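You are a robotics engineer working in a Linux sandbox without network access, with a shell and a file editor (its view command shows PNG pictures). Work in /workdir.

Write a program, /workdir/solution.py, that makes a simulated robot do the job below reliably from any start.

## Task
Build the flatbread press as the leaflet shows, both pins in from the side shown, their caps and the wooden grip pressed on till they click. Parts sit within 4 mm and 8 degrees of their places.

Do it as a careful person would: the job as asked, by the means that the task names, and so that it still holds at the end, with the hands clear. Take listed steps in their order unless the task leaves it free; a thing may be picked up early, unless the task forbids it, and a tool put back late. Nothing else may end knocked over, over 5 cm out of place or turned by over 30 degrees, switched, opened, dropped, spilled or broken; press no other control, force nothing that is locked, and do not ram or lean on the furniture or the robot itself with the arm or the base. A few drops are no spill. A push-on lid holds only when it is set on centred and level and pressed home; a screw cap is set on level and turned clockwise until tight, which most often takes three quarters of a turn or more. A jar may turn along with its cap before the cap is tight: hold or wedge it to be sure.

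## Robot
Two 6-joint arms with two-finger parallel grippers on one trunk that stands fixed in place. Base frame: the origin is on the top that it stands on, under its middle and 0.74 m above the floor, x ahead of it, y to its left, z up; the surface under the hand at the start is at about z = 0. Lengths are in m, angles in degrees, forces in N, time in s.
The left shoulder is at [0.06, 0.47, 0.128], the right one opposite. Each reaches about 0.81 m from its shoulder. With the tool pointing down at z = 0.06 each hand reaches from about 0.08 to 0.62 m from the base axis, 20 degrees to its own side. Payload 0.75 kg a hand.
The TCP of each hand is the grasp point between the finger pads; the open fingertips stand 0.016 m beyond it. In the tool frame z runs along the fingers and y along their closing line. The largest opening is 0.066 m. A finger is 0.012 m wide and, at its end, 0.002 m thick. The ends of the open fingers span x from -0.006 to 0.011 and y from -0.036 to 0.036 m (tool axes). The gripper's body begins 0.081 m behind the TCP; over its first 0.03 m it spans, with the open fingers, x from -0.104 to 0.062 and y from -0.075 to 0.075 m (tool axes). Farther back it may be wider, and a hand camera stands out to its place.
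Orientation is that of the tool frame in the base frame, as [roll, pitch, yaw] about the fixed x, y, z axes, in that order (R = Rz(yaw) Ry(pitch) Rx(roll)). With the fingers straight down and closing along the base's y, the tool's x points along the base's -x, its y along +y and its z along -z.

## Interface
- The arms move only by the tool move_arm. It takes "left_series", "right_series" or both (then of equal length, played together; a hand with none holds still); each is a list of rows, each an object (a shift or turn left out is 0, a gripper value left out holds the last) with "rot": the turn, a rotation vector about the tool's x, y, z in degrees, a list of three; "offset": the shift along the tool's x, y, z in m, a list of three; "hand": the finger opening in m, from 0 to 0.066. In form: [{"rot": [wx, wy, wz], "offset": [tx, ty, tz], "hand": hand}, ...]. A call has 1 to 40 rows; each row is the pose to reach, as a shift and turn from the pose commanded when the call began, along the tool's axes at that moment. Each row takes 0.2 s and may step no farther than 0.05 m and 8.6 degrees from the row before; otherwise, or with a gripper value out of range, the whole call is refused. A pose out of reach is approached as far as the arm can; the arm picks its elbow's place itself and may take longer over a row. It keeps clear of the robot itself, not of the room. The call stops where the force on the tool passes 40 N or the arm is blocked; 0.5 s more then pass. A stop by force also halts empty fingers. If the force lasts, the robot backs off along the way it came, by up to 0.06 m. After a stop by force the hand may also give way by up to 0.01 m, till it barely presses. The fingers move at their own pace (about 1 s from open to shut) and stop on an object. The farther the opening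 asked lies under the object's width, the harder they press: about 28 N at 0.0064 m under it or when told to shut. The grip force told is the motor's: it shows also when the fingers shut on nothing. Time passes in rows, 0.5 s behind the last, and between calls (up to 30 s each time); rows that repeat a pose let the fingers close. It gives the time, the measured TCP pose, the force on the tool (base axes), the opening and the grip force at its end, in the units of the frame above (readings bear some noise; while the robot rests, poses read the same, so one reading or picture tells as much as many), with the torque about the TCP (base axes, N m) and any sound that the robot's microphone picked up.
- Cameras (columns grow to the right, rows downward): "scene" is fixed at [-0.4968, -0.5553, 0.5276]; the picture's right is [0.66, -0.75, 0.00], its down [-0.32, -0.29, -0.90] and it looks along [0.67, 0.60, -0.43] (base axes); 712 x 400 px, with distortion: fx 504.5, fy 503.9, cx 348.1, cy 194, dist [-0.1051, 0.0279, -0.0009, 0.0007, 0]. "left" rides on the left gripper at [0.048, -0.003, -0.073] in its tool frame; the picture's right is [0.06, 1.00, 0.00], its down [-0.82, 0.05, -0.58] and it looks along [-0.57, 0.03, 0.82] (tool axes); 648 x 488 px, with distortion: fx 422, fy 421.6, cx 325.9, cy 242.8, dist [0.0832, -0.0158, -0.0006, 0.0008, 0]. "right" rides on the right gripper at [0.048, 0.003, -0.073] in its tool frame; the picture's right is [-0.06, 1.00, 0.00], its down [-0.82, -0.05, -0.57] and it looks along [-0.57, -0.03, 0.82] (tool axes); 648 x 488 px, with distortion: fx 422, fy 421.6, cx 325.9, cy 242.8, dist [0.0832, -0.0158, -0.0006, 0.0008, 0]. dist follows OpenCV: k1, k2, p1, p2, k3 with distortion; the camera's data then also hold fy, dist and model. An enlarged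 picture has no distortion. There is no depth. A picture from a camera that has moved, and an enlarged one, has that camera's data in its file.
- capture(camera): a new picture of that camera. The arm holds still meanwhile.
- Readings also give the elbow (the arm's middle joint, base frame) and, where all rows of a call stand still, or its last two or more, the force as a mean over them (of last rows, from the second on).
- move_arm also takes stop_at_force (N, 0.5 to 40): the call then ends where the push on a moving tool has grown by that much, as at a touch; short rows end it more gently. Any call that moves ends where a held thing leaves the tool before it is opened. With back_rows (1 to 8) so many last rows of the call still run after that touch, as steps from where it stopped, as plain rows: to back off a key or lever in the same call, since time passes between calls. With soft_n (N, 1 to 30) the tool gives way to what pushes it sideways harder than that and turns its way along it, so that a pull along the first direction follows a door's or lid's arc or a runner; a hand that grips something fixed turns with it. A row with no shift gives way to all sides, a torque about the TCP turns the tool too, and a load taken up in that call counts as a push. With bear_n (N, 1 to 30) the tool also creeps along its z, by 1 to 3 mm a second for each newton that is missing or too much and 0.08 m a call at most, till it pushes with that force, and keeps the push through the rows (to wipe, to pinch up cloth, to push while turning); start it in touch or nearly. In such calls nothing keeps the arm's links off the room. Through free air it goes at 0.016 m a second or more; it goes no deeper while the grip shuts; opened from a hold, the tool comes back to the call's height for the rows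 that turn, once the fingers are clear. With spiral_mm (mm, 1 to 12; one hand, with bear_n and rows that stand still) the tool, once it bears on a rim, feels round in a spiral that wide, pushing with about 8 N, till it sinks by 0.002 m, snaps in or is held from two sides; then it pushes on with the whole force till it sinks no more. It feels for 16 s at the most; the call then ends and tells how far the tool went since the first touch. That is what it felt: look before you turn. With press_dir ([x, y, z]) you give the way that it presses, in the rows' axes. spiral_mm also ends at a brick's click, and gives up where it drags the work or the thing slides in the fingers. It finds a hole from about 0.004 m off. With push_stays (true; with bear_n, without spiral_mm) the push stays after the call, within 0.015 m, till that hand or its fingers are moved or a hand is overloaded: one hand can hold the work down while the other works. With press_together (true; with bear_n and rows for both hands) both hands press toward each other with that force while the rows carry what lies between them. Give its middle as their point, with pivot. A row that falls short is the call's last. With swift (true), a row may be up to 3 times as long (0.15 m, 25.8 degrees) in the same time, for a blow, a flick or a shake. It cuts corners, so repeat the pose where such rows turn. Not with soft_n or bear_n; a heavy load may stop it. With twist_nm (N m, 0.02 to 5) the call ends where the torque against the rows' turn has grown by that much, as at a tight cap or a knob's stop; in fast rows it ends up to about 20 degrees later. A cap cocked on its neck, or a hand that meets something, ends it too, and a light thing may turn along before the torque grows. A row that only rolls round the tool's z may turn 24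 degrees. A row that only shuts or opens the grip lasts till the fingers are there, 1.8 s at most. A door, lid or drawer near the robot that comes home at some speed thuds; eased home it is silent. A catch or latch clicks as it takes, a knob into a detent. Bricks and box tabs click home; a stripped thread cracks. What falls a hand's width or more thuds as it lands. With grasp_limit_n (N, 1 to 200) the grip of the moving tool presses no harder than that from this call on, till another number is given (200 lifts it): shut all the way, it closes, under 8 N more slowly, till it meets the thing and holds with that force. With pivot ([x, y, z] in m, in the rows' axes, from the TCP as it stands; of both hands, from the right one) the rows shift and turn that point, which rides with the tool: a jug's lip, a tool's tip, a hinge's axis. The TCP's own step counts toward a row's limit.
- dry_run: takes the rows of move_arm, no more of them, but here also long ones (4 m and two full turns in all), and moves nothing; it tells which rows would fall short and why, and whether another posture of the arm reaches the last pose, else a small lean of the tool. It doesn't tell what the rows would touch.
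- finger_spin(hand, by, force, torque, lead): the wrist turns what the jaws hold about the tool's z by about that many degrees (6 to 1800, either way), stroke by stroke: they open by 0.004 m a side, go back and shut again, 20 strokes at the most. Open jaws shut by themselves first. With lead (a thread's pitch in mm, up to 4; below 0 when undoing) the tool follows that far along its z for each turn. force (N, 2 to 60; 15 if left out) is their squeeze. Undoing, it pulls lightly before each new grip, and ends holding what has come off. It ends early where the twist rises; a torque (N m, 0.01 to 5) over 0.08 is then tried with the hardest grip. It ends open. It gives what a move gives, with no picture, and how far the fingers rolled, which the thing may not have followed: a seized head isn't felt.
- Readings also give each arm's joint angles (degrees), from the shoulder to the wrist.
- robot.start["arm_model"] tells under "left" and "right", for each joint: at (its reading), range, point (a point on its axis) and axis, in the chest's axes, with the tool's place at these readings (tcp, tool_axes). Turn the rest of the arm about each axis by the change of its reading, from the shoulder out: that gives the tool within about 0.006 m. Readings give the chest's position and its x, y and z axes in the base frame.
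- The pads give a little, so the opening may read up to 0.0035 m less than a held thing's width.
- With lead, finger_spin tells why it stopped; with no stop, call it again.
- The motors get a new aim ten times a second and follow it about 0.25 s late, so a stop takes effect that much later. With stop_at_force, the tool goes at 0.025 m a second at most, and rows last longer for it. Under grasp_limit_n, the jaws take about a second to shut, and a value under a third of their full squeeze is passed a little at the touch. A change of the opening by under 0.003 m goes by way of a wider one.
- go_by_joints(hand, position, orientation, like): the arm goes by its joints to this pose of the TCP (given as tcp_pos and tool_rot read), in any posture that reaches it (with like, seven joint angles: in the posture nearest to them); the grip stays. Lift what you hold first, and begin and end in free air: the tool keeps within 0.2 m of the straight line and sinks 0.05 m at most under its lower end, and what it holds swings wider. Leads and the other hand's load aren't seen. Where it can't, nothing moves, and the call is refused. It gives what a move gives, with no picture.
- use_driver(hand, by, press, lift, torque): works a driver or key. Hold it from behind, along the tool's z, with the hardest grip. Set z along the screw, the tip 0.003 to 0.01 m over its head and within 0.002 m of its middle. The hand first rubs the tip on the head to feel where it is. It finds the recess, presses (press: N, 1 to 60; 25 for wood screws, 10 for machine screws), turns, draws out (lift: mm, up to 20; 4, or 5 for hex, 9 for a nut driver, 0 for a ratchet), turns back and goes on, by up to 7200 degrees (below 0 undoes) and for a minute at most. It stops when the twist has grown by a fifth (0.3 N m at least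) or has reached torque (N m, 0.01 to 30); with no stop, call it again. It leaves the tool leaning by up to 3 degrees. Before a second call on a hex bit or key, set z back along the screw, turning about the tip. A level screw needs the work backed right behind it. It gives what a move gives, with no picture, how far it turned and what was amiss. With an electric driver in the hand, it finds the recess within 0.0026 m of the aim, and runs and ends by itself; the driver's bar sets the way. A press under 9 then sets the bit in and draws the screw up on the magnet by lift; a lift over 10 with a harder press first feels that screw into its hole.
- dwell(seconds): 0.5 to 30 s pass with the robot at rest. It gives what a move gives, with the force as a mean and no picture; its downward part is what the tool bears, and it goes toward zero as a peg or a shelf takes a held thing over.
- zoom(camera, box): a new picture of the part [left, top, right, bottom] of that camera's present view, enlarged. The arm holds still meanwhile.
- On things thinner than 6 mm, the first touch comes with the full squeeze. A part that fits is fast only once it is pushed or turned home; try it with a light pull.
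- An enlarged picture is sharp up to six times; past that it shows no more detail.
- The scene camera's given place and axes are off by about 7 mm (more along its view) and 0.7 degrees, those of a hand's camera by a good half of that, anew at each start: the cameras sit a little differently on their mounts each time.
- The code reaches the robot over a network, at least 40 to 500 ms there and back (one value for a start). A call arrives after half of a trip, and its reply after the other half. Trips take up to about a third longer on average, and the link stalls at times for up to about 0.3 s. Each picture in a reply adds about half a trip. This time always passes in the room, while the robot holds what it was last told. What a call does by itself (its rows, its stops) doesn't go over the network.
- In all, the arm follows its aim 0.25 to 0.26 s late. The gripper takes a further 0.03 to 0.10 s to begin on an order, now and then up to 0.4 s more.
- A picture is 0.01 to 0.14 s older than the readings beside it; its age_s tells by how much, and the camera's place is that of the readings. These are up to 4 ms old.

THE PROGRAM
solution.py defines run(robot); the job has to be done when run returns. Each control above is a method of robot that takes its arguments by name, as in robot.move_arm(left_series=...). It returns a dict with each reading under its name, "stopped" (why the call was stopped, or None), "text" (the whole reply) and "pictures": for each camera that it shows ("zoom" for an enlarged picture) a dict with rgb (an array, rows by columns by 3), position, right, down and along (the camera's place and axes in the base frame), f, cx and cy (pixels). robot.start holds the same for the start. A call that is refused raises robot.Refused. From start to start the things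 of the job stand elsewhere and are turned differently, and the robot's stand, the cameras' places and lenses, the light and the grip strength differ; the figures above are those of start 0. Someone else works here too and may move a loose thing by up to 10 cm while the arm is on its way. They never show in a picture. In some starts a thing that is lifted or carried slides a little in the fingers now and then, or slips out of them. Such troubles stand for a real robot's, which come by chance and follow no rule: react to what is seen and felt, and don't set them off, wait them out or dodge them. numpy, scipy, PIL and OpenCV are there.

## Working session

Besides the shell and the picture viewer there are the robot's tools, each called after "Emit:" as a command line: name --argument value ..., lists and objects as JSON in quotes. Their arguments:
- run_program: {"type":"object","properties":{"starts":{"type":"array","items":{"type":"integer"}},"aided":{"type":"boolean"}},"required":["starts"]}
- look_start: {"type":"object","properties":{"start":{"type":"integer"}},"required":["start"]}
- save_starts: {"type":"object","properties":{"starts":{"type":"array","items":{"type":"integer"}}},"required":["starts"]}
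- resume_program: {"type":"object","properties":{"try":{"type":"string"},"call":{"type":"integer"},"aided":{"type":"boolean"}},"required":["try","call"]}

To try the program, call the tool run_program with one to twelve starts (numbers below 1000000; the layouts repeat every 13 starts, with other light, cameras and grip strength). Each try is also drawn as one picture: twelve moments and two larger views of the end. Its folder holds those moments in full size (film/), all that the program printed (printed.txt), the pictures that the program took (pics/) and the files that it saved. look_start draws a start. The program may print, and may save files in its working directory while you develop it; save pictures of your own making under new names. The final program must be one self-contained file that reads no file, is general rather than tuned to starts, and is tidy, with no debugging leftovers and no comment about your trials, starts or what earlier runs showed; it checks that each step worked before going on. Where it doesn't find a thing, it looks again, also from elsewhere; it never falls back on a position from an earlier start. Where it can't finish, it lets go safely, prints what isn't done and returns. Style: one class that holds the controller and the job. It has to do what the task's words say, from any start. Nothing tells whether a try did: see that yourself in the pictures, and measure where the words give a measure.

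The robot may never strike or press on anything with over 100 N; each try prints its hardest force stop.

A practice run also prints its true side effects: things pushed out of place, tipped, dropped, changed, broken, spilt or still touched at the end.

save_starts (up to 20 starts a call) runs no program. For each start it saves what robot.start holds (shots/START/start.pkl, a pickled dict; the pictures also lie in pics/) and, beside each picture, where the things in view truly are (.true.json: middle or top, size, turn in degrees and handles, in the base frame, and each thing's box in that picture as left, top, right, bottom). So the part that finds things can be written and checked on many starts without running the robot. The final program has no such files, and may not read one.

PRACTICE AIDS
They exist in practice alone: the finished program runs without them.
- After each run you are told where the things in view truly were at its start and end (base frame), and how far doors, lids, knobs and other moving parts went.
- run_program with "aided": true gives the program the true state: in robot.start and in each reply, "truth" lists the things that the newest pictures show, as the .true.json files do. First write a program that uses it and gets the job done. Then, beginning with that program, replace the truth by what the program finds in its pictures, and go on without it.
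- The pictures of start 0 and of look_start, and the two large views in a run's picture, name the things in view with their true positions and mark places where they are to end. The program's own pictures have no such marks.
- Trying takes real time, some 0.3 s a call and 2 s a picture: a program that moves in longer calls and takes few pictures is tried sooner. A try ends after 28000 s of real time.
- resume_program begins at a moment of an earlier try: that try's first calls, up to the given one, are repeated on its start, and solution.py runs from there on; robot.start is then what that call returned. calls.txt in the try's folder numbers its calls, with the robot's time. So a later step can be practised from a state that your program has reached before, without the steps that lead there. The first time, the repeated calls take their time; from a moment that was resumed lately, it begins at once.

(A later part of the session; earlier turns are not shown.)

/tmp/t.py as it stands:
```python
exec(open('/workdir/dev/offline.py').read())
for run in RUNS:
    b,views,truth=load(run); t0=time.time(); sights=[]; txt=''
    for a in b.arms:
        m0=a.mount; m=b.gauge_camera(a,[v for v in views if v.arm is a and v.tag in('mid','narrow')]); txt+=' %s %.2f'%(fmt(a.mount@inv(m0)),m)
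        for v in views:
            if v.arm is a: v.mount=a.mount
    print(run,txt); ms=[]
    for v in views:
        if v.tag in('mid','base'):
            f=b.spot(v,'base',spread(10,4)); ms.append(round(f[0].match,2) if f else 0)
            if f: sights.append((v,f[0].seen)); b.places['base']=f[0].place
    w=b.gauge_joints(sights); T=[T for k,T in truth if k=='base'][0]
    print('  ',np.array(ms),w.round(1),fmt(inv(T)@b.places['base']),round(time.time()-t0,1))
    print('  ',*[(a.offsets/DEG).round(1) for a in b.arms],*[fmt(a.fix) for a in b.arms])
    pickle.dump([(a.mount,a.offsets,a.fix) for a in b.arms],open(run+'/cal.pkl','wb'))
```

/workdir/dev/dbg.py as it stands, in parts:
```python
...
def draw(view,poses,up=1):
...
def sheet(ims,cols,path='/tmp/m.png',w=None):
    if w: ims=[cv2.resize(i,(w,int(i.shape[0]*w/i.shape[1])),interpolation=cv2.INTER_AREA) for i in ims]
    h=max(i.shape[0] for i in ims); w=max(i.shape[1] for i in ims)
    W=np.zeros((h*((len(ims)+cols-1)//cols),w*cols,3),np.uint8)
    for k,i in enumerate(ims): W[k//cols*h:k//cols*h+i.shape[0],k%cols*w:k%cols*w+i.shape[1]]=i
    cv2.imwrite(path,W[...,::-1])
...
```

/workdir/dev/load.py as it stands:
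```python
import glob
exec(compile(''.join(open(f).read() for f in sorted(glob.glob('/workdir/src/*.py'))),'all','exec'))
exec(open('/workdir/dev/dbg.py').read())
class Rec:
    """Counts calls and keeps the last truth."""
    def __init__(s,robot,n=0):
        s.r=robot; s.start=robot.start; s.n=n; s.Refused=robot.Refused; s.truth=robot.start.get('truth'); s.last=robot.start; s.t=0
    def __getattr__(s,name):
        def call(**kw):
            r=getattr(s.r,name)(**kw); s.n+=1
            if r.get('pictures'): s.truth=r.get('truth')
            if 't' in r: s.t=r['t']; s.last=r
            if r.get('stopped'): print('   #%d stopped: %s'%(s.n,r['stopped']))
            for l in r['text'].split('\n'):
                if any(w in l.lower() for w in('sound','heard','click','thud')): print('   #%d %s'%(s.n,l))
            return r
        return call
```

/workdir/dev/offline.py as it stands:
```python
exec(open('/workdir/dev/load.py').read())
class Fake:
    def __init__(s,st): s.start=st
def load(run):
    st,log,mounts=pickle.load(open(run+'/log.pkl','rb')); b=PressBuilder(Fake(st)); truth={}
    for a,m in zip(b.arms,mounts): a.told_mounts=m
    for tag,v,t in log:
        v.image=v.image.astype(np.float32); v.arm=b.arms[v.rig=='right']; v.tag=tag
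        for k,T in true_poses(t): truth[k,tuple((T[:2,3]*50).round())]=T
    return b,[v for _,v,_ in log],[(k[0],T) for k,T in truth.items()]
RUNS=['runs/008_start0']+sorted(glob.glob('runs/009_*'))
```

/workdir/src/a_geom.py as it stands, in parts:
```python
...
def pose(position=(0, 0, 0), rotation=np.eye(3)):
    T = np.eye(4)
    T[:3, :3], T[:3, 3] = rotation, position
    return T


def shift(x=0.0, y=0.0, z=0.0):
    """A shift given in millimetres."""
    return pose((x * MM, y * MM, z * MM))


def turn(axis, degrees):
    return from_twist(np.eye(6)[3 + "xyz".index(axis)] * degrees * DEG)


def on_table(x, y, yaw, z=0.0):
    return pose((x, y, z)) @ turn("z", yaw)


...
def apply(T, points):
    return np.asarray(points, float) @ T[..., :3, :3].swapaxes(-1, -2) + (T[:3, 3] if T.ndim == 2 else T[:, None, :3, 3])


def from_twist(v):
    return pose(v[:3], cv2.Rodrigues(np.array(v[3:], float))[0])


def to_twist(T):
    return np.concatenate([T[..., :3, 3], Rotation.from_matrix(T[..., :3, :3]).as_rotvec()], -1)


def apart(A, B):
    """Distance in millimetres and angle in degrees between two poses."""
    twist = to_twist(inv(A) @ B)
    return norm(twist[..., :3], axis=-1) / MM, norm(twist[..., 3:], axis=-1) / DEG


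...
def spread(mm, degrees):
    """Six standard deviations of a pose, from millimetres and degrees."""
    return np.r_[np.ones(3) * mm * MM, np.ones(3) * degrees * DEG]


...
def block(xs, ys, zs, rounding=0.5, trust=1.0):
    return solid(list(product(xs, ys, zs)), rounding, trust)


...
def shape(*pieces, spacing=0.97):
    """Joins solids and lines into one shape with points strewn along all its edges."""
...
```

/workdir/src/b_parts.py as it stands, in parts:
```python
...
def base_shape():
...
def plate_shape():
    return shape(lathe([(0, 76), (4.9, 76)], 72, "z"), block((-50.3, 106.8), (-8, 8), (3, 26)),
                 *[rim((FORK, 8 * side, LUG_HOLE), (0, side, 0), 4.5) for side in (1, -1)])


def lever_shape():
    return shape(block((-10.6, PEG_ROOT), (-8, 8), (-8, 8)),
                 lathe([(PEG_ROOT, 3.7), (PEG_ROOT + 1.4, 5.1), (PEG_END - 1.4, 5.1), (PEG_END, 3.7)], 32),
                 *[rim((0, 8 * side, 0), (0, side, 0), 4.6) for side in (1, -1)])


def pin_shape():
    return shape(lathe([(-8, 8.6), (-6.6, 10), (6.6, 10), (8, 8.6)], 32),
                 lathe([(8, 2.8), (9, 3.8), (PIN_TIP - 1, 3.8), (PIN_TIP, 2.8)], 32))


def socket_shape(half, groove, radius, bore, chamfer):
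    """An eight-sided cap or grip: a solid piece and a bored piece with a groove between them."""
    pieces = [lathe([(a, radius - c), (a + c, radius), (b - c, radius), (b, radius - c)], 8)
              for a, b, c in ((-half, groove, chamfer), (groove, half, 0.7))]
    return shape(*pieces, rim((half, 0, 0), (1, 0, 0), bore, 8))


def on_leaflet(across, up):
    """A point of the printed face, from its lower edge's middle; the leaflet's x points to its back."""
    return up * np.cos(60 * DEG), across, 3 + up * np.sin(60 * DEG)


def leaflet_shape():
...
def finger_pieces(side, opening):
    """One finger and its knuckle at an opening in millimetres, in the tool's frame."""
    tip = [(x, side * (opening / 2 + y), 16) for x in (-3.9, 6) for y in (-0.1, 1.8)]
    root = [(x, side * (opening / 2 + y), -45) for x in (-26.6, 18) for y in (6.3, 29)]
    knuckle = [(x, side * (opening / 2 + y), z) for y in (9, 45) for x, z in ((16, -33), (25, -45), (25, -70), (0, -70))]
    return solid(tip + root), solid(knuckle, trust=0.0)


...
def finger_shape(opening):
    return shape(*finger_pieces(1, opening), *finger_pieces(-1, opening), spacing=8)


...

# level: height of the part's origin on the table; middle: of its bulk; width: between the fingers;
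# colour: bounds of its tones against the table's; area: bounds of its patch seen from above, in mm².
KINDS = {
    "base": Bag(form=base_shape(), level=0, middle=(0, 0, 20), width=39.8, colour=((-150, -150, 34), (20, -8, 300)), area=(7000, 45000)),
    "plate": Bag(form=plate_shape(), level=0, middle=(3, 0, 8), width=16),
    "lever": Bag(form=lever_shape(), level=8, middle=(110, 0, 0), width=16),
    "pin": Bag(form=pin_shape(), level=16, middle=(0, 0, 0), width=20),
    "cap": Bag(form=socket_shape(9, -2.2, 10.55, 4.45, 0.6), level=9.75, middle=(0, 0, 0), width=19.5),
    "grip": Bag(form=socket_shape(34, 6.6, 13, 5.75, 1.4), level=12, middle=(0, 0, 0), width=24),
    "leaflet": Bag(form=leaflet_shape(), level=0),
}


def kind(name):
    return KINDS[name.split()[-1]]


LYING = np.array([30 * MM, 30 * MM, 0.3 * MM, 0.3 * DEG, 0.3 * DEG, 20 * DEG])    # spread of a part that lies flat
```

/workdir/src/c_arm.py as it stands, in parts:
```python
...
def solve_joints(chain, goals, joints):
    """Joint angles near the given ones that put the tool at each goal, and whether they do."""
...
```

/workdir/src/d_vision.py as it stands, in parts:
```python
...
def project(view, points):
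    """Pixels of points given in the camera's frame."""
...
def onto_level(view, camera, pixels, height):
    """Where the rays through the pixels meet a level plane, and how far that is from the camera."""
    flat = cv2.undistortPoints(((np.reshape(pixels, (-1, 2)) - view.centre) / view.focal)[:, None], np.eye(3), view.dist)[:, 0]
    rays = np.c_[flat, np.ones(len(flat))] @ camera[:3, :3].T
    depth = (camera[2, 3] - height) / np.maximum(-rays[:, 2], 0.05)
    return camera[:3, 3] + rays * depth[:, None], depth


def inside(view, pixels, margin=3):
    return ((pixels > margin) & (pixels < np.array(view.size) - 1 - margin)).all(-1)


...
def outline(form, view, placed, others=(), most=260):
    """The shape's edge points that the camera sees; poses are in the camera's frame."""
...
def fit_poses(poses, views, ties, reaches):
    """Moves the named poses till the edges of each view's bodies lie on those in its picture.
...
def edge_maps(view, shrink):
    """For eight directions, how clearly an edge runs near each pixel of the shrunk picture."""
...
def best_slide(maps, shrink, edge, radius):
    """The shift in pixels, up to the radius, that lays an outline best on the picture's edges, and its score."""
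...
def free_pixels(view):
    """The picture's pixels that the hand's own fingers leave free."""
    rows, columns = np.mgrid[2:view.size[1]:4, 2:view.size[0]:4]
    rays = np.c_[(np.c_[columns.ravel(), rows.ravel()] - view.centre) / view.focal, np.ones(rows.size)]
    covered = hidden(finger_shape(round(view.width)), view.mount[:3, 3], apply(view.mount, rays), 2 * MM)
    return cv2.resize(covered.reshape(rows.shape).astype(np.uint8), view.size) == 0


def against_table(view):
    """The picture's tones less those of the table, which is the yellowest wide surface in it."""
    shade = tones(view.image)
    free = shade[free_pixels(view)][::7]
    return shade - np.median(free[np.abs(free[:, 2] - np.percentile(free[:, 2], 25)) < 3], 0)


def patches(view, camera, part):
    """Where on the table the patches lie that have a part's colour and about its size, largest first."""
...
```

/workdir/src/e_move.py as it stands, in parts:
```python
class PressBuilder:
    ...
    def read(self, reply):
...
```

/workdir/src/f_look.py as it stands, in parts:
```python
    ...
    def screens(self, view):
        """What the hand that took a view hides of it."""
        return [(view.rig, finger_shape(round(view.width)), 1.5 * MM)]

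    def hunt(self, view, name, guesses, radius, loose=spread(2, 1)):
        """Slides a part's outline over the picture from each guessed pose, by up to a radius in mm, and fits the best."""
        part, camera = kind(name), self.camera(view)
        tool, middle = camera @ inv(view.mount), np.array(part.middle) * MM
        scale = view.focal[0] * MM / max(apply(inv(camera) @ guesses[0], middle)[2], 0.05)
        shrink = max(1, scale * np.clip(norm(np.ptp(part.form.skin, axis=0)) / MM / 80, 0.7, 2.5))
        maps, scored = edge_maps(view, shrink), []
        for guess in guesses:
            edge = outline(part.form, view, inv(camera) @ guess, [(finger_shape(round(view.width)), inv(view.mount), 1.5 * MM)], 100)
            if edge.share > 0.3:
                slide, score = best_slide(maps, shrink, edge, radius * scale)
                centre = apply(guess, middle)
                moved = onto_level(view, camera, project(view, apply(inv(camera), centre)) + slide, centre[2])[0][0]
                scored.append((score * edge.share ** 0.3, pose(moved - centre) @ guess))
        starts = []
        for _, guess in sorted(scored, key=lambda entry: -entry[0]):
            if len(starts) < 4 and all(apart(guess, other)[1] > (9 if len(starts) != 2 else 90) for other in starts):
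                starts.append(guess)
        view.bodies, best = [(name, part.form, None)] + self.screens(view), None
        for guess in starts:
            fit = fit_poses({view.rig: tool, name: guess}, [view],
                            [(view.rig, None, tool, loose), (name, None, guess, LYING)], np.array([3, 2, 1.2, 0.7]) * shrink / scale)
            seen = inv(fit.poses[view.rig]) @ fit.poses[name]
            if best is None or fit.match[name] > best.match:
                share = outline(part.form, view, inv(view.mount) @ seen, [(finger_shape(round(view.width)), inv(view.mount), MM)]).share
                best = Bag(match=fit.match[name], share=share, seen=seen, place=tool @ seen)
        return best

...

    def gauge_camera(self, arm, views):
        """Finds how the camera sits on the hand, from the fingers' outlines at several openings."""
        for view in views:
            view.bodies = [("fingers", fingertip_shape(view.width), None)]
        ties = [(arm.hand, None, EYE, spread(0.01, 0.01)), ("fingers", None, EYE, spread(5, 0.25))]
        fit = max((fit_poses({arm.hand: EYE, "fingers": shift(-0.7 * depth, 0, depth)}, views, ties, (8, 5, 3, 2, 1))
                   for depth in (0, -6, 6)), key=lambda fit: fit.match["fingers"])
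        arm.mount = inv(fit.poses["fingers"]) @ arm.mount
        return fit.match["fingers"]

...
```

View /tmp/m.png

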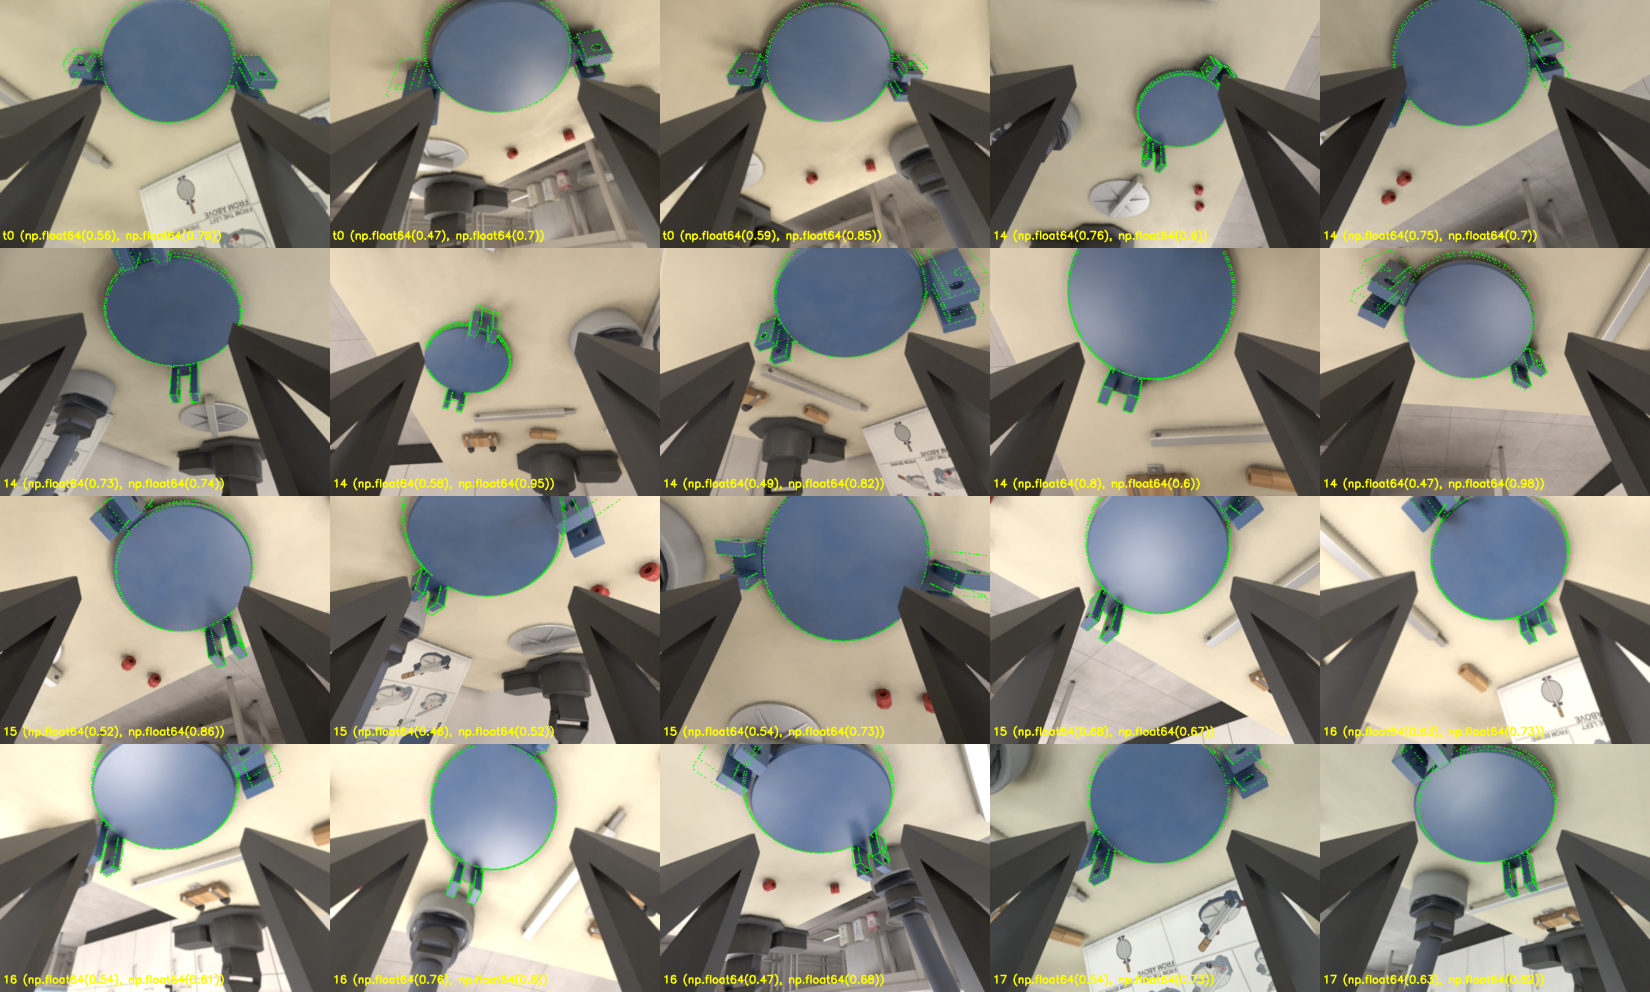

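```bash
cd /workdir
python3 - <<'E'
s=open('src/f_look.py').read()
a=s.index("    def hunt("); b=s.index("    def gauge_camera(")
s=s[:a]+'''    def hunt(self, view, name, place, turns, radius, loose=spread(2, 1)):
        """Seeks a part near a place in a view, turned by any of the given angles and shifted by up to a radius in mm.

        Gives the share of its outline that is in sight and that matches, and its pose as seen from the hand.
        """
        part, tool, best = kind(name), self.tool(view.arm, view.joints), None
        middle, pivot = np.array(part.middle) * MM, shift(*part.middle)
        scale = view.focal[0] * MM / max(apply(inv(tool @ view.mount) @ place, middle)[2], 0.05)
        grain = max(1 / scale, np.clip(part.size / 80, 0.7, 2.5))
        maps, view.bodies = edge_maps(view, grain * scale), [(name, part.form, None)] + self.screens(view)
        fingers = [(finger_shape(round(view.width)), inv(view.mount), 1.5 * MM)]
        ties = [(view.rig, None, tool, loose)]
        for reach in (radius, 4 * grain):
            camera, scored = tool @ view.mount, []
            for angle in turns:
                guess = place @ pivot @ turn("z", angle) @ inv(pivot)
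                edge = outline(part.form, view, inv(camera) @ guess, fingers, 100)
                if edge.share > 0.3:
                    slide, score = best_slide(maps, grain * scale, edge, reach * scale)
                    centre = apply(guess, middle)
                    moved = onto_level(view, camera, project(view, apply(inv(camera), centre)) + slide, centre[2])[0][0]
                    scored.append((score * edge.share ** 0.3, pose(moved - centre) @ guess))
            starts = []
            for least in (0, 160, 9, 9):
                starts += [guess for _, guess in sorted(scored, key=lambda entry: -entry[0])
                           if all(apart(guess, other)[1] > least for other in starts)][:1]
            for guess in starts:
                fit = fit_poses({view.rig: camera @ inv(view.mount), name: guess}, [view], ties + [(name, None, guess, LYING)],
                                np.array([4, 2.5, 1.5, 0.8]) * grain)
                seen = inv(fit.poses[view.rig]) @ fit.poses[name]
                share = outline(part.form, view, inv(view.mount) @ seen, fingers).share
                if best is None or fit.match[name] * share ** 0.2 > best.match * best.share ** 0.2:
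                    best = Bag(match=fit.match[name], share=share, seen=seen, place=self.tool(view.arm, view.joints) @ seen)
                    tool, place = fit.poses[view.rig], fit.poses[name]
            if best is None or best.match < 0.35:
                break
        return best

    def spot(self, view, name, loose=spread(2, 1)):
        """All the places at which a view shows a part of this kind, wherever they are."""
        part = kind(name)
        finds = [self.hunt(view, name, on_table(x, y, 0, part.level * MM) @ shift(-part.middle[0]),
                           range(0, 360, 4 if part.size > 100 else 10), 6 + part.size / 6, loose)
                 for x, y, _ in patches(view, self.camera(view), part)]
        return sorted((find for find in finds if find and find.match > 0.72 and find.share > 0.55), key=lambda find: -find.match)

'''+s[b:]
s=s.replace('''        fit = max((fit_poses({arm.hand: EYE, "fingers": shift(-0.7 * depth, 0, depth)}, views, ties, (8, 5, 3, 2, 1))
                   for depth in (0, -6, 6)), key=lambda fit: fit.match["fingers"])
''','''        best = None
        for depth, aside, ahead in product((0, -6, 6), (0, -4, 4), (0, -3, 3)):
            fit = fit_poses({arm.hand: EYE, "fingers": shift(ahead - 0.7 * depth, aside, depth)}, views, ties, (8, 5, 3, 2, 1))
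            best = fit if best is None or fit.match["fingers"] > best.match["fingers"] else best
            if best.match["fingers"] > 0.95:
                break
        fit = best
''')
open('src/f_look.py','w').write(s)
s=open('src/b_parts.py').read()
s=s.replace("width=39.8,","size=220, width=39.8,").replace("(3, 0, 8), width","(3, 0, 8), size=180, width").replace("(110, 0, 0), width","(110, 0, 0), size=246, width")
s=s.replace("middle=(0, 0, 0), width=20","middle=(0, 0, 0), size=70, width=20").replace("middle=(0, 0, 0), width=19.5","middle=(0, 0, 0), size=25, width=19.5").replace("middle=(0, 0, 0), width=24","middle=(0, 0, 0), size=68, width=24")
# finger geometry in the true tool frame (3 mm further along x)
s=s.replace("for x in (-3.9, 6) for y","for x in (-0.9, 9) for y").replace("for x in (-26.6, 18) for y","for x in (-23.6, 21) for y").replace("((16, -33), (25, -45), (25, -70), (0, -70))","((19, -33), (28, -45), (28, -70), (3, -70))")
open('src/b_parts.py','w').write(s)
E
python3 /tmp/t.py
```

```text
runs/008_start0  [7.2 -0.2 -5.9 | -0.0 0.1 -0.5] 1.00 [2.6 -4.4 1.4 | -0.0 0.1 0.5] 0.99
   [0.85 0.88 0.91 0.85 0.86 0.84 0.84 0.85 0.77 0.86 0.84 0.92] [  0.5   0.6   0.5   0.6   0.4   0.8   1.9   1.1 599.5   1.9   0.5   1.3] [-2.5 2.5 -0.0 | 0.0 0.0 -0.8] 9.4
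   [ 0.2  0.3 -0.3 -1.  -0.7  0.7] [-0.8 -0.   0.2  0.9  0.6  3.5] [0.1 0.2 -0.6 | -0.1 -0.1 -0.0] [-0.3 -0.3 -1.3 | -0.1 -0.0 0.1]
runs/009_start14  [-4.9 4.6 -5.2 | -0.1 0.1 -0.3] 1.00 [2.3 -0.7 7.3 | -0.1 -0.0 0.2] 0.98
   [0.78 0.91 0.9  0.91 0.85 0.89 0.83 0.89 0.93 0.8  0.   0.95] [4.8 1.1 1.6 0.4 0.8 1.3 1.3 0.5 0.4 1.  0.3] [3.4 1.0 0.0 | 0.0 0.0 2.1] 9.3
   [-1.4 -0.   0.1 -1.   2.9  1.2] [ 1.5  0.2 -0.3 -0.5 -3.3  2. ] [-0.2 -0.1 0.3 | 0.1 -0.1 -0.0] [0.5 -0.5 -0.2 | -0.0 -0.1 0.1]
runs/009_start15  [-1.2 2.2 10.0 | -0.1 0.0 -0.1] 0.99 [1.5 -1.1 3.3 | -0.0 0.2 0.6] 1.00
   [0.86 0.   0.   0.91 0.92 0.83 0.91 0.93 0.9  0.88 0.89 0.86] [1.2 0.4 0.6 1.  0.7 0.4 0.3 0.6 0.6 0.6] [-8.3 2.2 -0.0 | 0.0 0.0 -0.7] 9.1
   [-1.2  0.4 -0.6  3.4 -0.9 -1.8] [ 0.2  0.2 -0.2 -2.8 -0.7 -0.5] [1.0 0.8 -0.6 | 0.1 -0.2 0.1] [-0.8 -0.3 -0.1 | -0.1 0.0 -0.0]
runs/009_start16  [-0.9 -1.1 -0.5 | 0.2 -0.0 -0.0] 0.97 [2.9 -0.4 1.1 | -0.0 -0.2 0.2] 0.97
   [0.84 0.89 0.   0.88 0.81 0.78 0.85 0.88 0.76 0.89 0.84 0.94] [1.8 0.6 0.9 0.9 1.  1.1 0.6 2.2 0.4 0.7 2.5] [0.2 -2.6 0.0 | 0.0 0.0 0.5] 9.4
   [-0.3 -0.  -0.3  1.7 -0.7 -0.1] [-1.1 -0.5  0.5  1.7  1.6 -0.1] [0.2 -0.4 -0.5 | 0.1 -0.2 0.0] [-0.2 -0.4 0.5 | 0.0 -0.2 -0.0]
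runs/009_start17  [2.0 -1.8 -2.7 | -0.1 -0.1 -0.0] 1.00 [-0.7 0.5 -2.4 | 0.0 -0.0 -0.0] 0.99
   [0.87 0.88 0.95 0.91 0.84 0.85 0.81 0.87 0.   0.91 0.88 0.9 ] [0.6 0.5 0.7 0.9 0.7 0.5 0.4 0.2 0.7 0.5 0.8] [2.3 -4.5 0.0 | 0.0 0.0 0.7] 9.4
   [ 0.5  0.1  0.  -2.  -1.3 -0.1] [ 0.7  0.6 -0.2 -1.6 -1.8 -0.1] [-0.2 -0.4 0.5 | 0.0 -0.1 0.0] [-0.3 0.5 -0.2 | 0.1 -0.2 -0.0]
runs/009_start18  [4.8 -0.6 -2.7 | 0.4 0.2 -0.4] 0.99 [5.6 -1.1 -10.6 | -0.0 0.1 -0.0] 0.98
   [0.84 0.89 0.9  0.89 0.85 0.86 0.78 0.82 0.   0.9  0.82 0.9 ] [0.8 0.6 1.5 0.5 2.2 0.8 0.7 0.5 1.  0.5 0.6] [-6.3 1.2 0.0 | 0.0 0.0 -0.9] 9.4
   [-0.   0.8 -0.7 -1.  -0.5 -1.2] [-1.2  0.3 -0.6  1.4  1.2  0.4] [0.2 0.5 -0.1 | -0.1 -0.2 0.0] [0.6 -0.4 -0.4 | 0.0 -0.2 0.0]
runs/009_start19  [2.7 -0.2 -5.3 | -0.1 0.1 -0.4] 1.00 [2.2 3.8 -3.5 | -0.2 0.2 0.4] 1.00
   [0.9  0.94 0.85 0.   0.   0.85 0.81 0.91 0.9  0.86 0.93 0.89] [0.5 0.7 0.5 0.4 1.9 1.  1.4 1.5 1.6 0.7] [1.4 -1.7 0.0 | 0.0 0.0 0.8] 9.1
   [ 0.4  0.1 -0.3 -1.6  0.8  5.7] [ 1.4  0.4 -0.2 -3.6 -0.2 -0.3] [-0.7 -0.1 0.4 | 0.1 -0.0 -0.2] [-0.5 0.2 -0.1 | 0.0 0.1 -0.0]
runs/009_start20  [-1.3 0.7 -3.1 | -0.1 0.1 0.2] 0.99 [1.7 1.7 2.3 | -0.2 0.3 -0.3] 1.00
   [0.87 0.9  0.95 0.88 0.83 0.87 0.   0.92 0.87 0.88 0.95 0.88] [0.8 0.4 0.7 1.3 0.2 0.5 0.3 0.6 0.3 0.4 0.5] [-0.9 9.1 -0.0 | 0.0 0.0 -0.1] 9.4
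   [ 0.6  0.  -0.4  0.1  1.9 -1.8] [ 1.9 -0.   0.3 -4.9  1.  -2.2] [-0.7 -0.0 0.3 | 0.2 -0.0 0.1] [0.5 0.2 -0.7 | -0.1 -0.2 -0.1]
runs/009_start21  [5.2 -4.8 -2.0 | -0.1 -0.0 -0.0] 0.98 [0.3 2.5 2.0 | -0.4 -0.4 -0.2] 0.98
   [0.85 0.92 0.   0.92 0.82 0.84 0.89 0.85 0.89 0.84 0.89 0.78] [1.7 0.9 0.9 1.6 1.1 1.1 1.1 0.7 0.7 0.8 1.1] [0.6 2.4 0.0 | 0.0 0.0 0.3] 8.3
   [-1.3  0.1 -0.5  3.3  0.7 -0.3] [ 0.   0.6 -0.7 -1.8  1.5 -1.3] [0.7 -0.3 -0.6 | 0.1 -0.3 0.0] [-0.2 0.1 -0.1 | -0.0 -0.2 -0.0]
runs/009_start22  [-1.7 -2.3 2.6 | -0.5 -0.2 0.1] 0.98 [1.5 -0.2 2.0 | 0.5 0.1 0.0] 0.99
   [0.86 0.9  0.95 0.87 0.86 0.84 0.89 0.85 0.96 0.87 0.84 0.94] [0.7 1.  1.  0.9 0.6 1.2 1.5 0.3 0.6 0.4 0.3 0.6] [-1.7 0.1 0.0 | 0.0 0.0 0.2] 8.5
   [ 0.4  0.3 -0.4 -0.5  0.4 -0.2] [ 0.5  0.1  0.1 -2.4  1.3  0.8] [0.0 -0.4 0.4 | -0.1 -0.0 0.0] [-0.6 -0.1 -0.1 | -0.0 -0.1 0.0]
runs/009_start23  [0.1 0.0 -1.0 | -0.2 0.1 0.3] 0.98 [-3.4 2.5 0.8 | 0.4 0.0 -0.0] 0.98
   [0.82 0.93 0.93 0.88 0.87 0.85 0.88 0.89 0.89 0.83 0.84 0.82] [0.9 0.6 0.8 0.5 0.7 0.8 1.3 1.  1.3 0.8 3.4 0.9] [1.4 -1.1 0.0 | 0.0 0.0 0.3] 8.3
   [ 0.2  0.4 -0.3 -1.9  1.3 -0.8] [-0.2  0.9 -0.9 -0.2  1.4 -2.6] [-0.9 -0.2 0.0 | 0.0 0.1 0.0] [-0.3 0.3 -0.1 | 0.1 -0.1 -0.1]
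runs/009_start24  [3.8 -2.9 -7.3 | 0.0 0.0 -0.3] 0.99 [-1.8 -1.4 -2.9 | -0.3 -0.5 0.3] 0.99
   [0.85 0.94 0.91 0.91 0.84 0.89 0.84 0.89 0.   0.   0.95 0.83] [0.9 0.5 0.4 1.4 0.6 0.8 1.4 1.  0.8 1. ] [0.4 -3.5 0.0 | 0.0 0.0 0.0] 8.2
   [-1.9 -0.4  0.1  3.9  0.5 -1.1] [ 0.9  0.1 -0.6 -1.4 -1.9  2.3] [-0.3 0.2 -0.3 | -0.0 0.1 0.0] [-0.1 -0.1 0.1 | -0.2 -0.1 0.1]
runs/009_start25  [1.2 3.0 -6.8 | 0.2 -0.2 -0.2] 0.98 [-4.5 -3.9 2.8 | -0.5 -0.3 0.4] 0.99
   [0.85 0.94 0.91 0.9  0.87 0.87 0.85 0.   0.   0.83 0.87 0.87] [0.8 0.5 0.6 0.8 1.2 1.3 1.  1.  0.5 0.8] [0.2 3.3 0.0 | 0.0 0.0 0.8] 8.4
   [-0.5 -0.5  0.3  0.1  1.5  3.1] [ 0.3 -0.2 -0.3  0.6 -0.1 -0. ] [-1.3 0.1 0.5 | 0.2 0.0 -0.1] [0.6 -0.1 -0.5 | -0.2 -0.1 -0.0]
```

```bash
cd /workdir; cat >> dev/offline.py <<'E'
def calibrated(run):
    b,views,truth=load(run)
    for a,(m,o,f) in zip(b.arms,pickle.load(open(run+'/cal.pkl','rb'))): a.mount,a.offsets,a.fix=m,o,f
    for v in views:
        v.mount=v.arm.mount; v.joints=solve_joints(v.arm.chain,v.told@inv(from_twist(to_twist(np.array(v.arm.told_mounts)).mean(0))),v.joints)[0]
    return b,[v for v in views if v.tag!='narrow'],truth
E
cat > /tmp/t2.py <<'E'
exec(open('/workdir/dev/offline.py').read())
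S={}; ims=[]
for run in RUNS:
    b,views,truth=calibrated(run)
    for v in views:
        d=against_table(v); cam=inv(b.camera(v)); free=free_pixels(v)
        for k,T in truth:
            for nm,p in {'leaflet':[('leaflet',on_leaflet(150,30))],'plate':[('plate',(0,45,5))],'pin':[('pin',(0,0,0))]}.get(k,[(k,getattr(KINDS[k],'middle',0))]):
                P=apply(cam@T,np.array(p)*MM); c=project(v,P)
                if inside(v,c,10) and .1<P[2]<0.45 and free[int(c[1]),int(c[0])]:
                    c=c.astype(int); S.setdefault(nm,[]).append(np.median(d[c[1]-2:c[1]+3,c[0]-2:c[0]+3].reshape(-1,3),0))
        if v.tag=='survey' and len(ims)<20 and np.random.rand()<0.3:
            ims.append(np.clip(np.dstack([128+d[...,0],128+3*d[...,1],100+3*d[...,2]]),0,255).astype(np.uint8))
for k,a in S.items(): print(k,len(a),np.percentile(a,[5,20,50,80,95],axis=0).T.round(0).tolist())
sheet(ims,5,w=320)
E
python3 /tmp/t2.py
```

```text
base 167 [[-51.0, -49.0, -45.0, -38.0, -19.0], [-42.0, -40.0, -36.0, -28.0, -19.0], [39.0, 49.0, 55.0, 58.0, 60.0]]
cap 123 [[-85.0, -75.0, -67.0, -48.0, -39.0], [61.0, 93.0, 106.0, 115.0, 122.0], [-3.0, -0.0, 4.0, 10.0, 13.0]]
lever 71 [[-23.0, -15.0, -8.0, 10.0, 19.0], [-12.0, -7.0, -4.0, -2.0, 0.0], [0.0, 5.0, 16.0, 20.0, 24.0]]
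plate 41 [[-19.0, -13.0, -5.0, 6.0, 16.0], [-8.0, -7.0, -5.0, -4.0, -4.0], [15.0, 15.0, 18.0, 19.0, 21.0]]
leaflet 24 [[-48.0, 1.0, 11.0, 14.0, 19.0], [-12.0, -6.0, -5.0, -4.0, -4.0], [13.0, 14.0, 15.0, 15.0, 27.0]]
pin 64 [[-109.0, -96.0, -82.0, -58.0, -48.0], [-8.0, -7.0, -5.0, -2.0, 0.0], [10.0, 14.0, 17.0, 21.0, 22.0]]
grip 39 [[-47.0, -39.0, -30.0, -25.0, -17.0], [21.0, 23.0, 27.0, 29.0, 30.0], [-28.0, -27.0, -26.0, -22.0, -17.0]]
```

View /tmp/m.png

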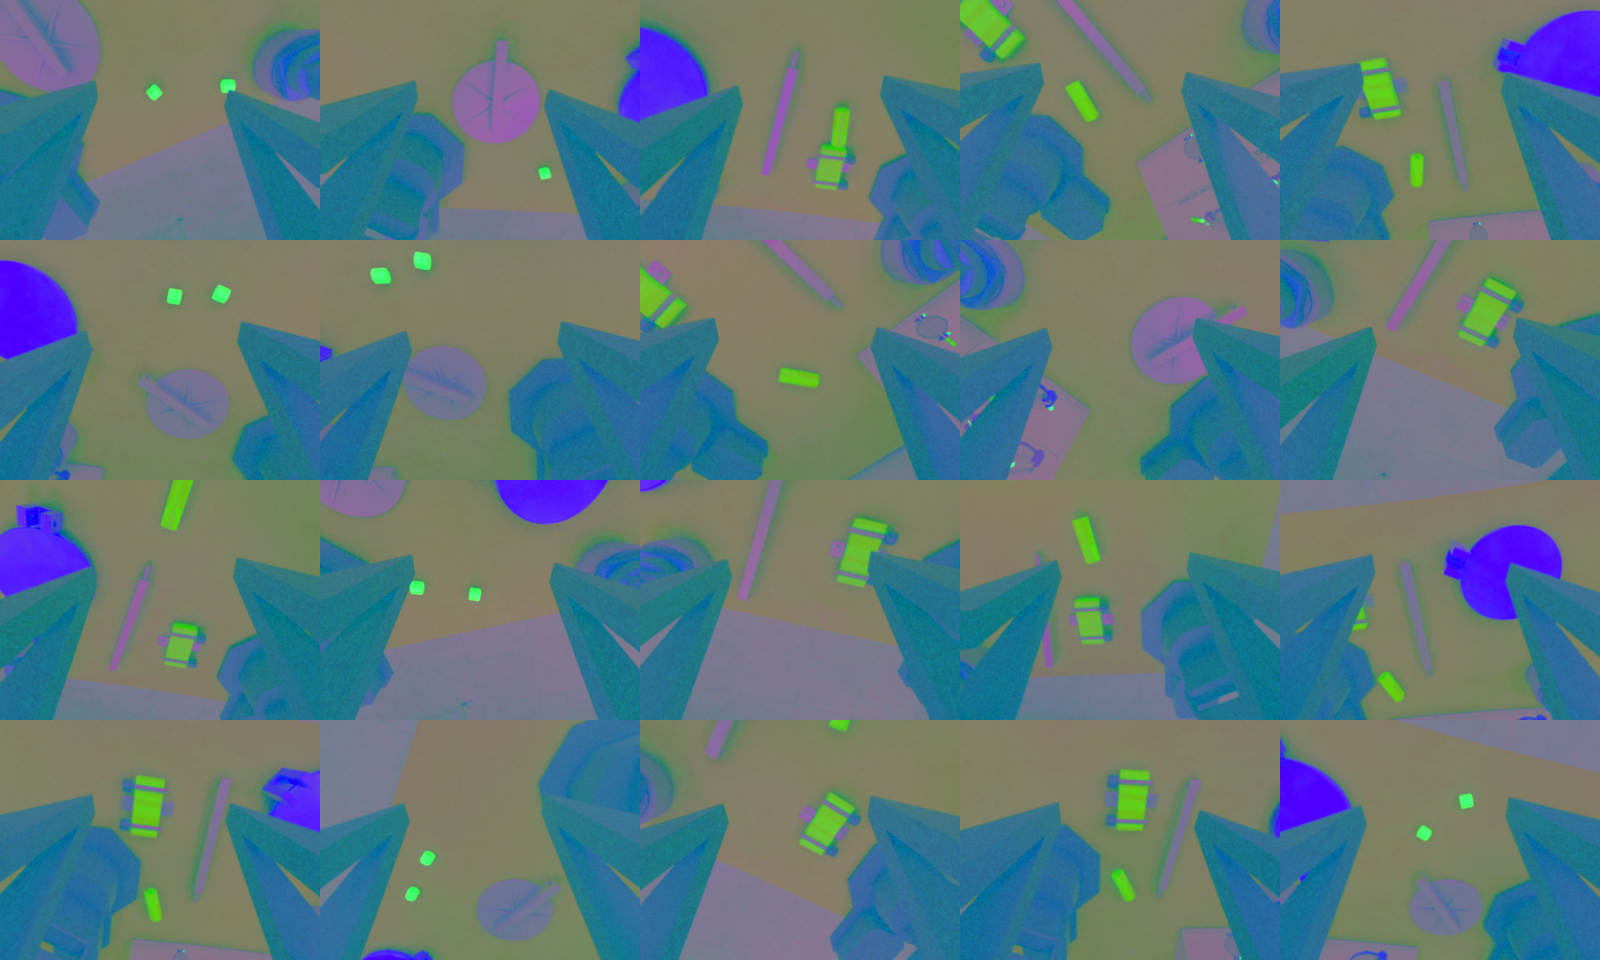

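```bash
cd /workdir; python3 - <<'E'
s=open('src/b_parts.py').read()
a=s.index("# level: height"); b=s.index("def kind(")
s=s[:a]+'''# level: height of the part's origin on the table; middle: of its bulk; width: between the fingers;
# colour: bounds of its tones against the table's; area: bounds of its patch seen from above, in mm².
GREY = (-42, -18, 8), (60, 6, 33)
KINDS = {
    "base": Bag(form=base_shape(), level=0, middle=(0, 0, 20), size=220, width=39.8,
                colour=((-150, -150, 34), (20, -8, 300)), area=(7000, 45000)),
    "plate": Bag(form=plate_shape(), level=0, middle=(3, 0, 8), size=180, width=16, colour=GREY, area=(8000, 28000)),
    "lever": Bag(form=lever_shape(), level=8, middle=(110, 0, 0), size=246, width=16, colour=GREY, area=(1500, 8000)),
    "pin": Bag(form=pin_shape(), level=16, middle=(0, 0, 0), size=70, width=20,
               colour=((-300, -18, 6), (-45, 10, 33)), area=(120, 900)),
    "cap": Bag(form=socket_shape(9, -2.2, 10.55, 4.45, 0.6), level=9.75, middle=(0, 0, 0), size=25, width=19.5,
               colour=((-150, 52, -40), (20, 300, 40)), area=(150, 1400)),
    "grip": Bag(form=socket_shape(34, 6.6, 13, 5.75, 1.4), level=12, middle=(0, 0, 0), size=68, width=24,
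                colour=((-80, 13, -70), (20, 48, -10)), area=(900, 3600)),
    "rest": Bag(form=shape(block((8, 54), (-46, 46), (-16, 3)), block((-12, 74), (-11, 11), (-16, -8)), spacing=9)),
    "leaflet": Bag(form=leaflet_shape()),
}


'''+s[b:]
open('src/b_parts.py','w').write(s)
E
cat > /tmp/t2.py <<'E'
exec(open('/workdir/dev/offline.py').read())
ims=[]
for run in RUNS[int(sys.argv[1])::2]:
    b,views,truth=calibrated(run); t0=time.time(); out={}
    for v in views:
        if v.tag=='base': continue
        for k in ('plate','lever','pin','cap','grip'):
            for f in b.spot(v,k):
                d,a=min((apart(T,f.place) for kk,T in truth if kk==k),key=lambda x:x[0])
                out.setdefault(k,[]).append('%.0f/%.0f@%.2f'%(d,a,f.match))
                if d>15 or a>12:
                    v.bodies=[(k,kind(k).form,None)]; im=draw(v,{v.rig:EYE,k:f.seen},3); c=(project(v,apply(inv(v.mount)@f.seen,np.array(kind(k).middle)*MM))*3).astype(int)
                    im=cv2.getRectSubPix(im,(240,240),tuple(map(float,c))); cv2.putText(im,'%s %s %.2f'%(run[-2:],k,f.match),(5,20),0,0.6,(255,255,0),2); ims.append(im)
    print(run[-2:],round(time.time()-t0),' | '.join(k+' '+' '.join(x) for k,x in sorted(out.items())))
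sheet(ims[:28],7,'/tmp/m%s.png'%sys.argv[1])
E
export OMP_NUM_THREADS=1; python3 /tmp/t2.py 0 & python3 /tmp/t2.py 1; wait
```

```text
14 19 cap 20/175@0.74 9/2@0.97 11/2@0.91 10/2@0.95 9/1@0.91 | grip 8/1@0.75 7/2@0.82 | lever 9/6@0.94 9/2@0.99 6/1@0.76 | pin 13/2@0.85 14/178@0.76 10/1@0.81 10/1@0.75 | plate 7/2@0.89 6/2@0.99
16 17 cap 7/2@0.91 3/0@0.89 5/3@0.88 15/2@0.80 7/3@0.79 9/180@0.88 12/178@0.74 | grip 5/1@0.91 | lever 10/3@0.90 | pin 368/116@0.73 7/2@0.85 4/1@0.77 9/1@0.89 11/2@0.75 11/2@0.83 13/2@0.80 | plate 4/1@0.92
18 17 cap 8/1@0.87 7/1@0.84 6/1@0.90 7/2@0.88 4/5@0.88 5/2@0.76 | grip 4/1@0.85 | lever 40/4@0.91 7/1@1.00 4/4@0.92 | pin 3/1@0.76 7/1@0.85 4/2@0.76 8/1@0.74 | plate 7/1@0.96
20 20 cap 12/1@0.84 10/1@0.85 10/1@0.85 14/1@0.95 11/1@0.82 10/2@0.92 27/177@0.75 20/1@0.73 | grip 10/0@0.77 7/0@0.93 6/2@0.85 | pin 13/2@0.87 10/2@0.78 16/2@0.88 15/1@0.75 13/1@0.85 11/1@0.82 | plate 8/1@0.96 6/1@1.00
22 19 cap 3/0@0.85 4/3@0.78 6/1@0.93 4/2@0.91 2/1@0.99 4/2@0.93 15/177@0.77 | grip 3/1@0.89 | lever 5/1@0.94 | pin 7/2@0.87 9/2@0.78 12/2@0.74 9/2@0.87 11/1@0.81 | plate 3/1@0.98
24 17 cap 16/180@0.76 6/1@0.93 6/1@0.91 6/1@0.90 7/1@0.88 | grip 4/1@0.83 5/1@0.89 3/1@0.88 | lever 197/179@1.00 2/6@0.98 25/2@0.96 | pin 4/1@0.79 4/1@0.79 5/2@0.88 5/3@0.78 | plate 6/1@0.88 3/0@0.84 4/1@0.84
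t0 20 cap 7/4@0.84 4/6@0.84 4/2@0.80 5/2@0.86 4/5@0.84 4/2@0.86 26/179@0.76 6/4@0.72 | grip 3/1@0.80 4/0@0.90 | lever 43/4@0.79 223/179@0.76 5/1@0.91 | pin 7/2@0.82 10/2@0.88 8/2@0.77 11/2@0.76 | plate 6/1@0.83 4/1@0.92
15 17 cap 18/1@0.81 16/1@0.78 9/1@0.93 8/1@0.84 8/2@0.96 7/2@0.89 7/1@0.91 8/3@0.82 | grip 11/1@0.79 12/0@0.95 9/0@0.77 | lever 212/180@0.76 11/0@0.93 9/1@0.98 11/1@0.89 | pin 8/2@0.84 | plate 7/1@0.93 5/1@0.88 4/1@0.93
17 20 cap 4/1@0.84 3/3@0.74 4/7@0.85 9/2@0.78 23/178@0.77 | grip 6/1@0.92 5/1@0.84 | lever 30/3@0.83 139/180@0.79 | pin 8/2@0.76 5/2@0.84 5/1@0.80 6/2@0.78 | plate 6/1@0.96
19 20 cap 14/3@0.76 5/3@0.81 3/2@0.89 4/4@0.85 7/1@0.86 11/2@0.75 | grip 5/1@0.89 4/1@0.91 2/1@0.91 | lever 5/9@0.97 5/8@0.97 | pin 5/1@0.80 4/1@0.80 | plate 13/1@0.89 2/1@0.93 3/2@0.82
21 18 cap 19/176@0.76 6/1@0.75 6/5@0.73 6/2@0.87 | grip 3/0@0.83 4/1@0.93 2/1@0.88 | lever 3/10@0.97 1/2@0.98 | pin 5/1@0.85 2/1@0.81 3/2@0.76 593/121@0.73 | plate 3/1@0.88 8/1@0.89 7/1@0.85
23 17 cap 15/2@0.79 12/2@0.76 4/2@0.91 2/0@0.87 7/2@0.86 7/4@0.79 | grip 2/1@0.72 2/1@0.83 | lever 6/1@0.99 3/2@0.93 | pin 11/2@0.86 9/2@0.76 6/2@0.80 | plate 3/0@0.85 5/1@0.84 4/0@0.94
25 22 cap 11/179@0.80 16/177@0.78 6/2@0.94 5/1@0.83 6/1@0.79 8/1@0.83 | grip 5/0@0.89 4/1@0.76 5/1@0.85 | lever 5/8@0.99 4/5@0.95 | pin 7/1@0.81 8/2@0.76 8/2@0.73 | plate 4/0@0.92 7/0@0.92 6/1@0.89
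```

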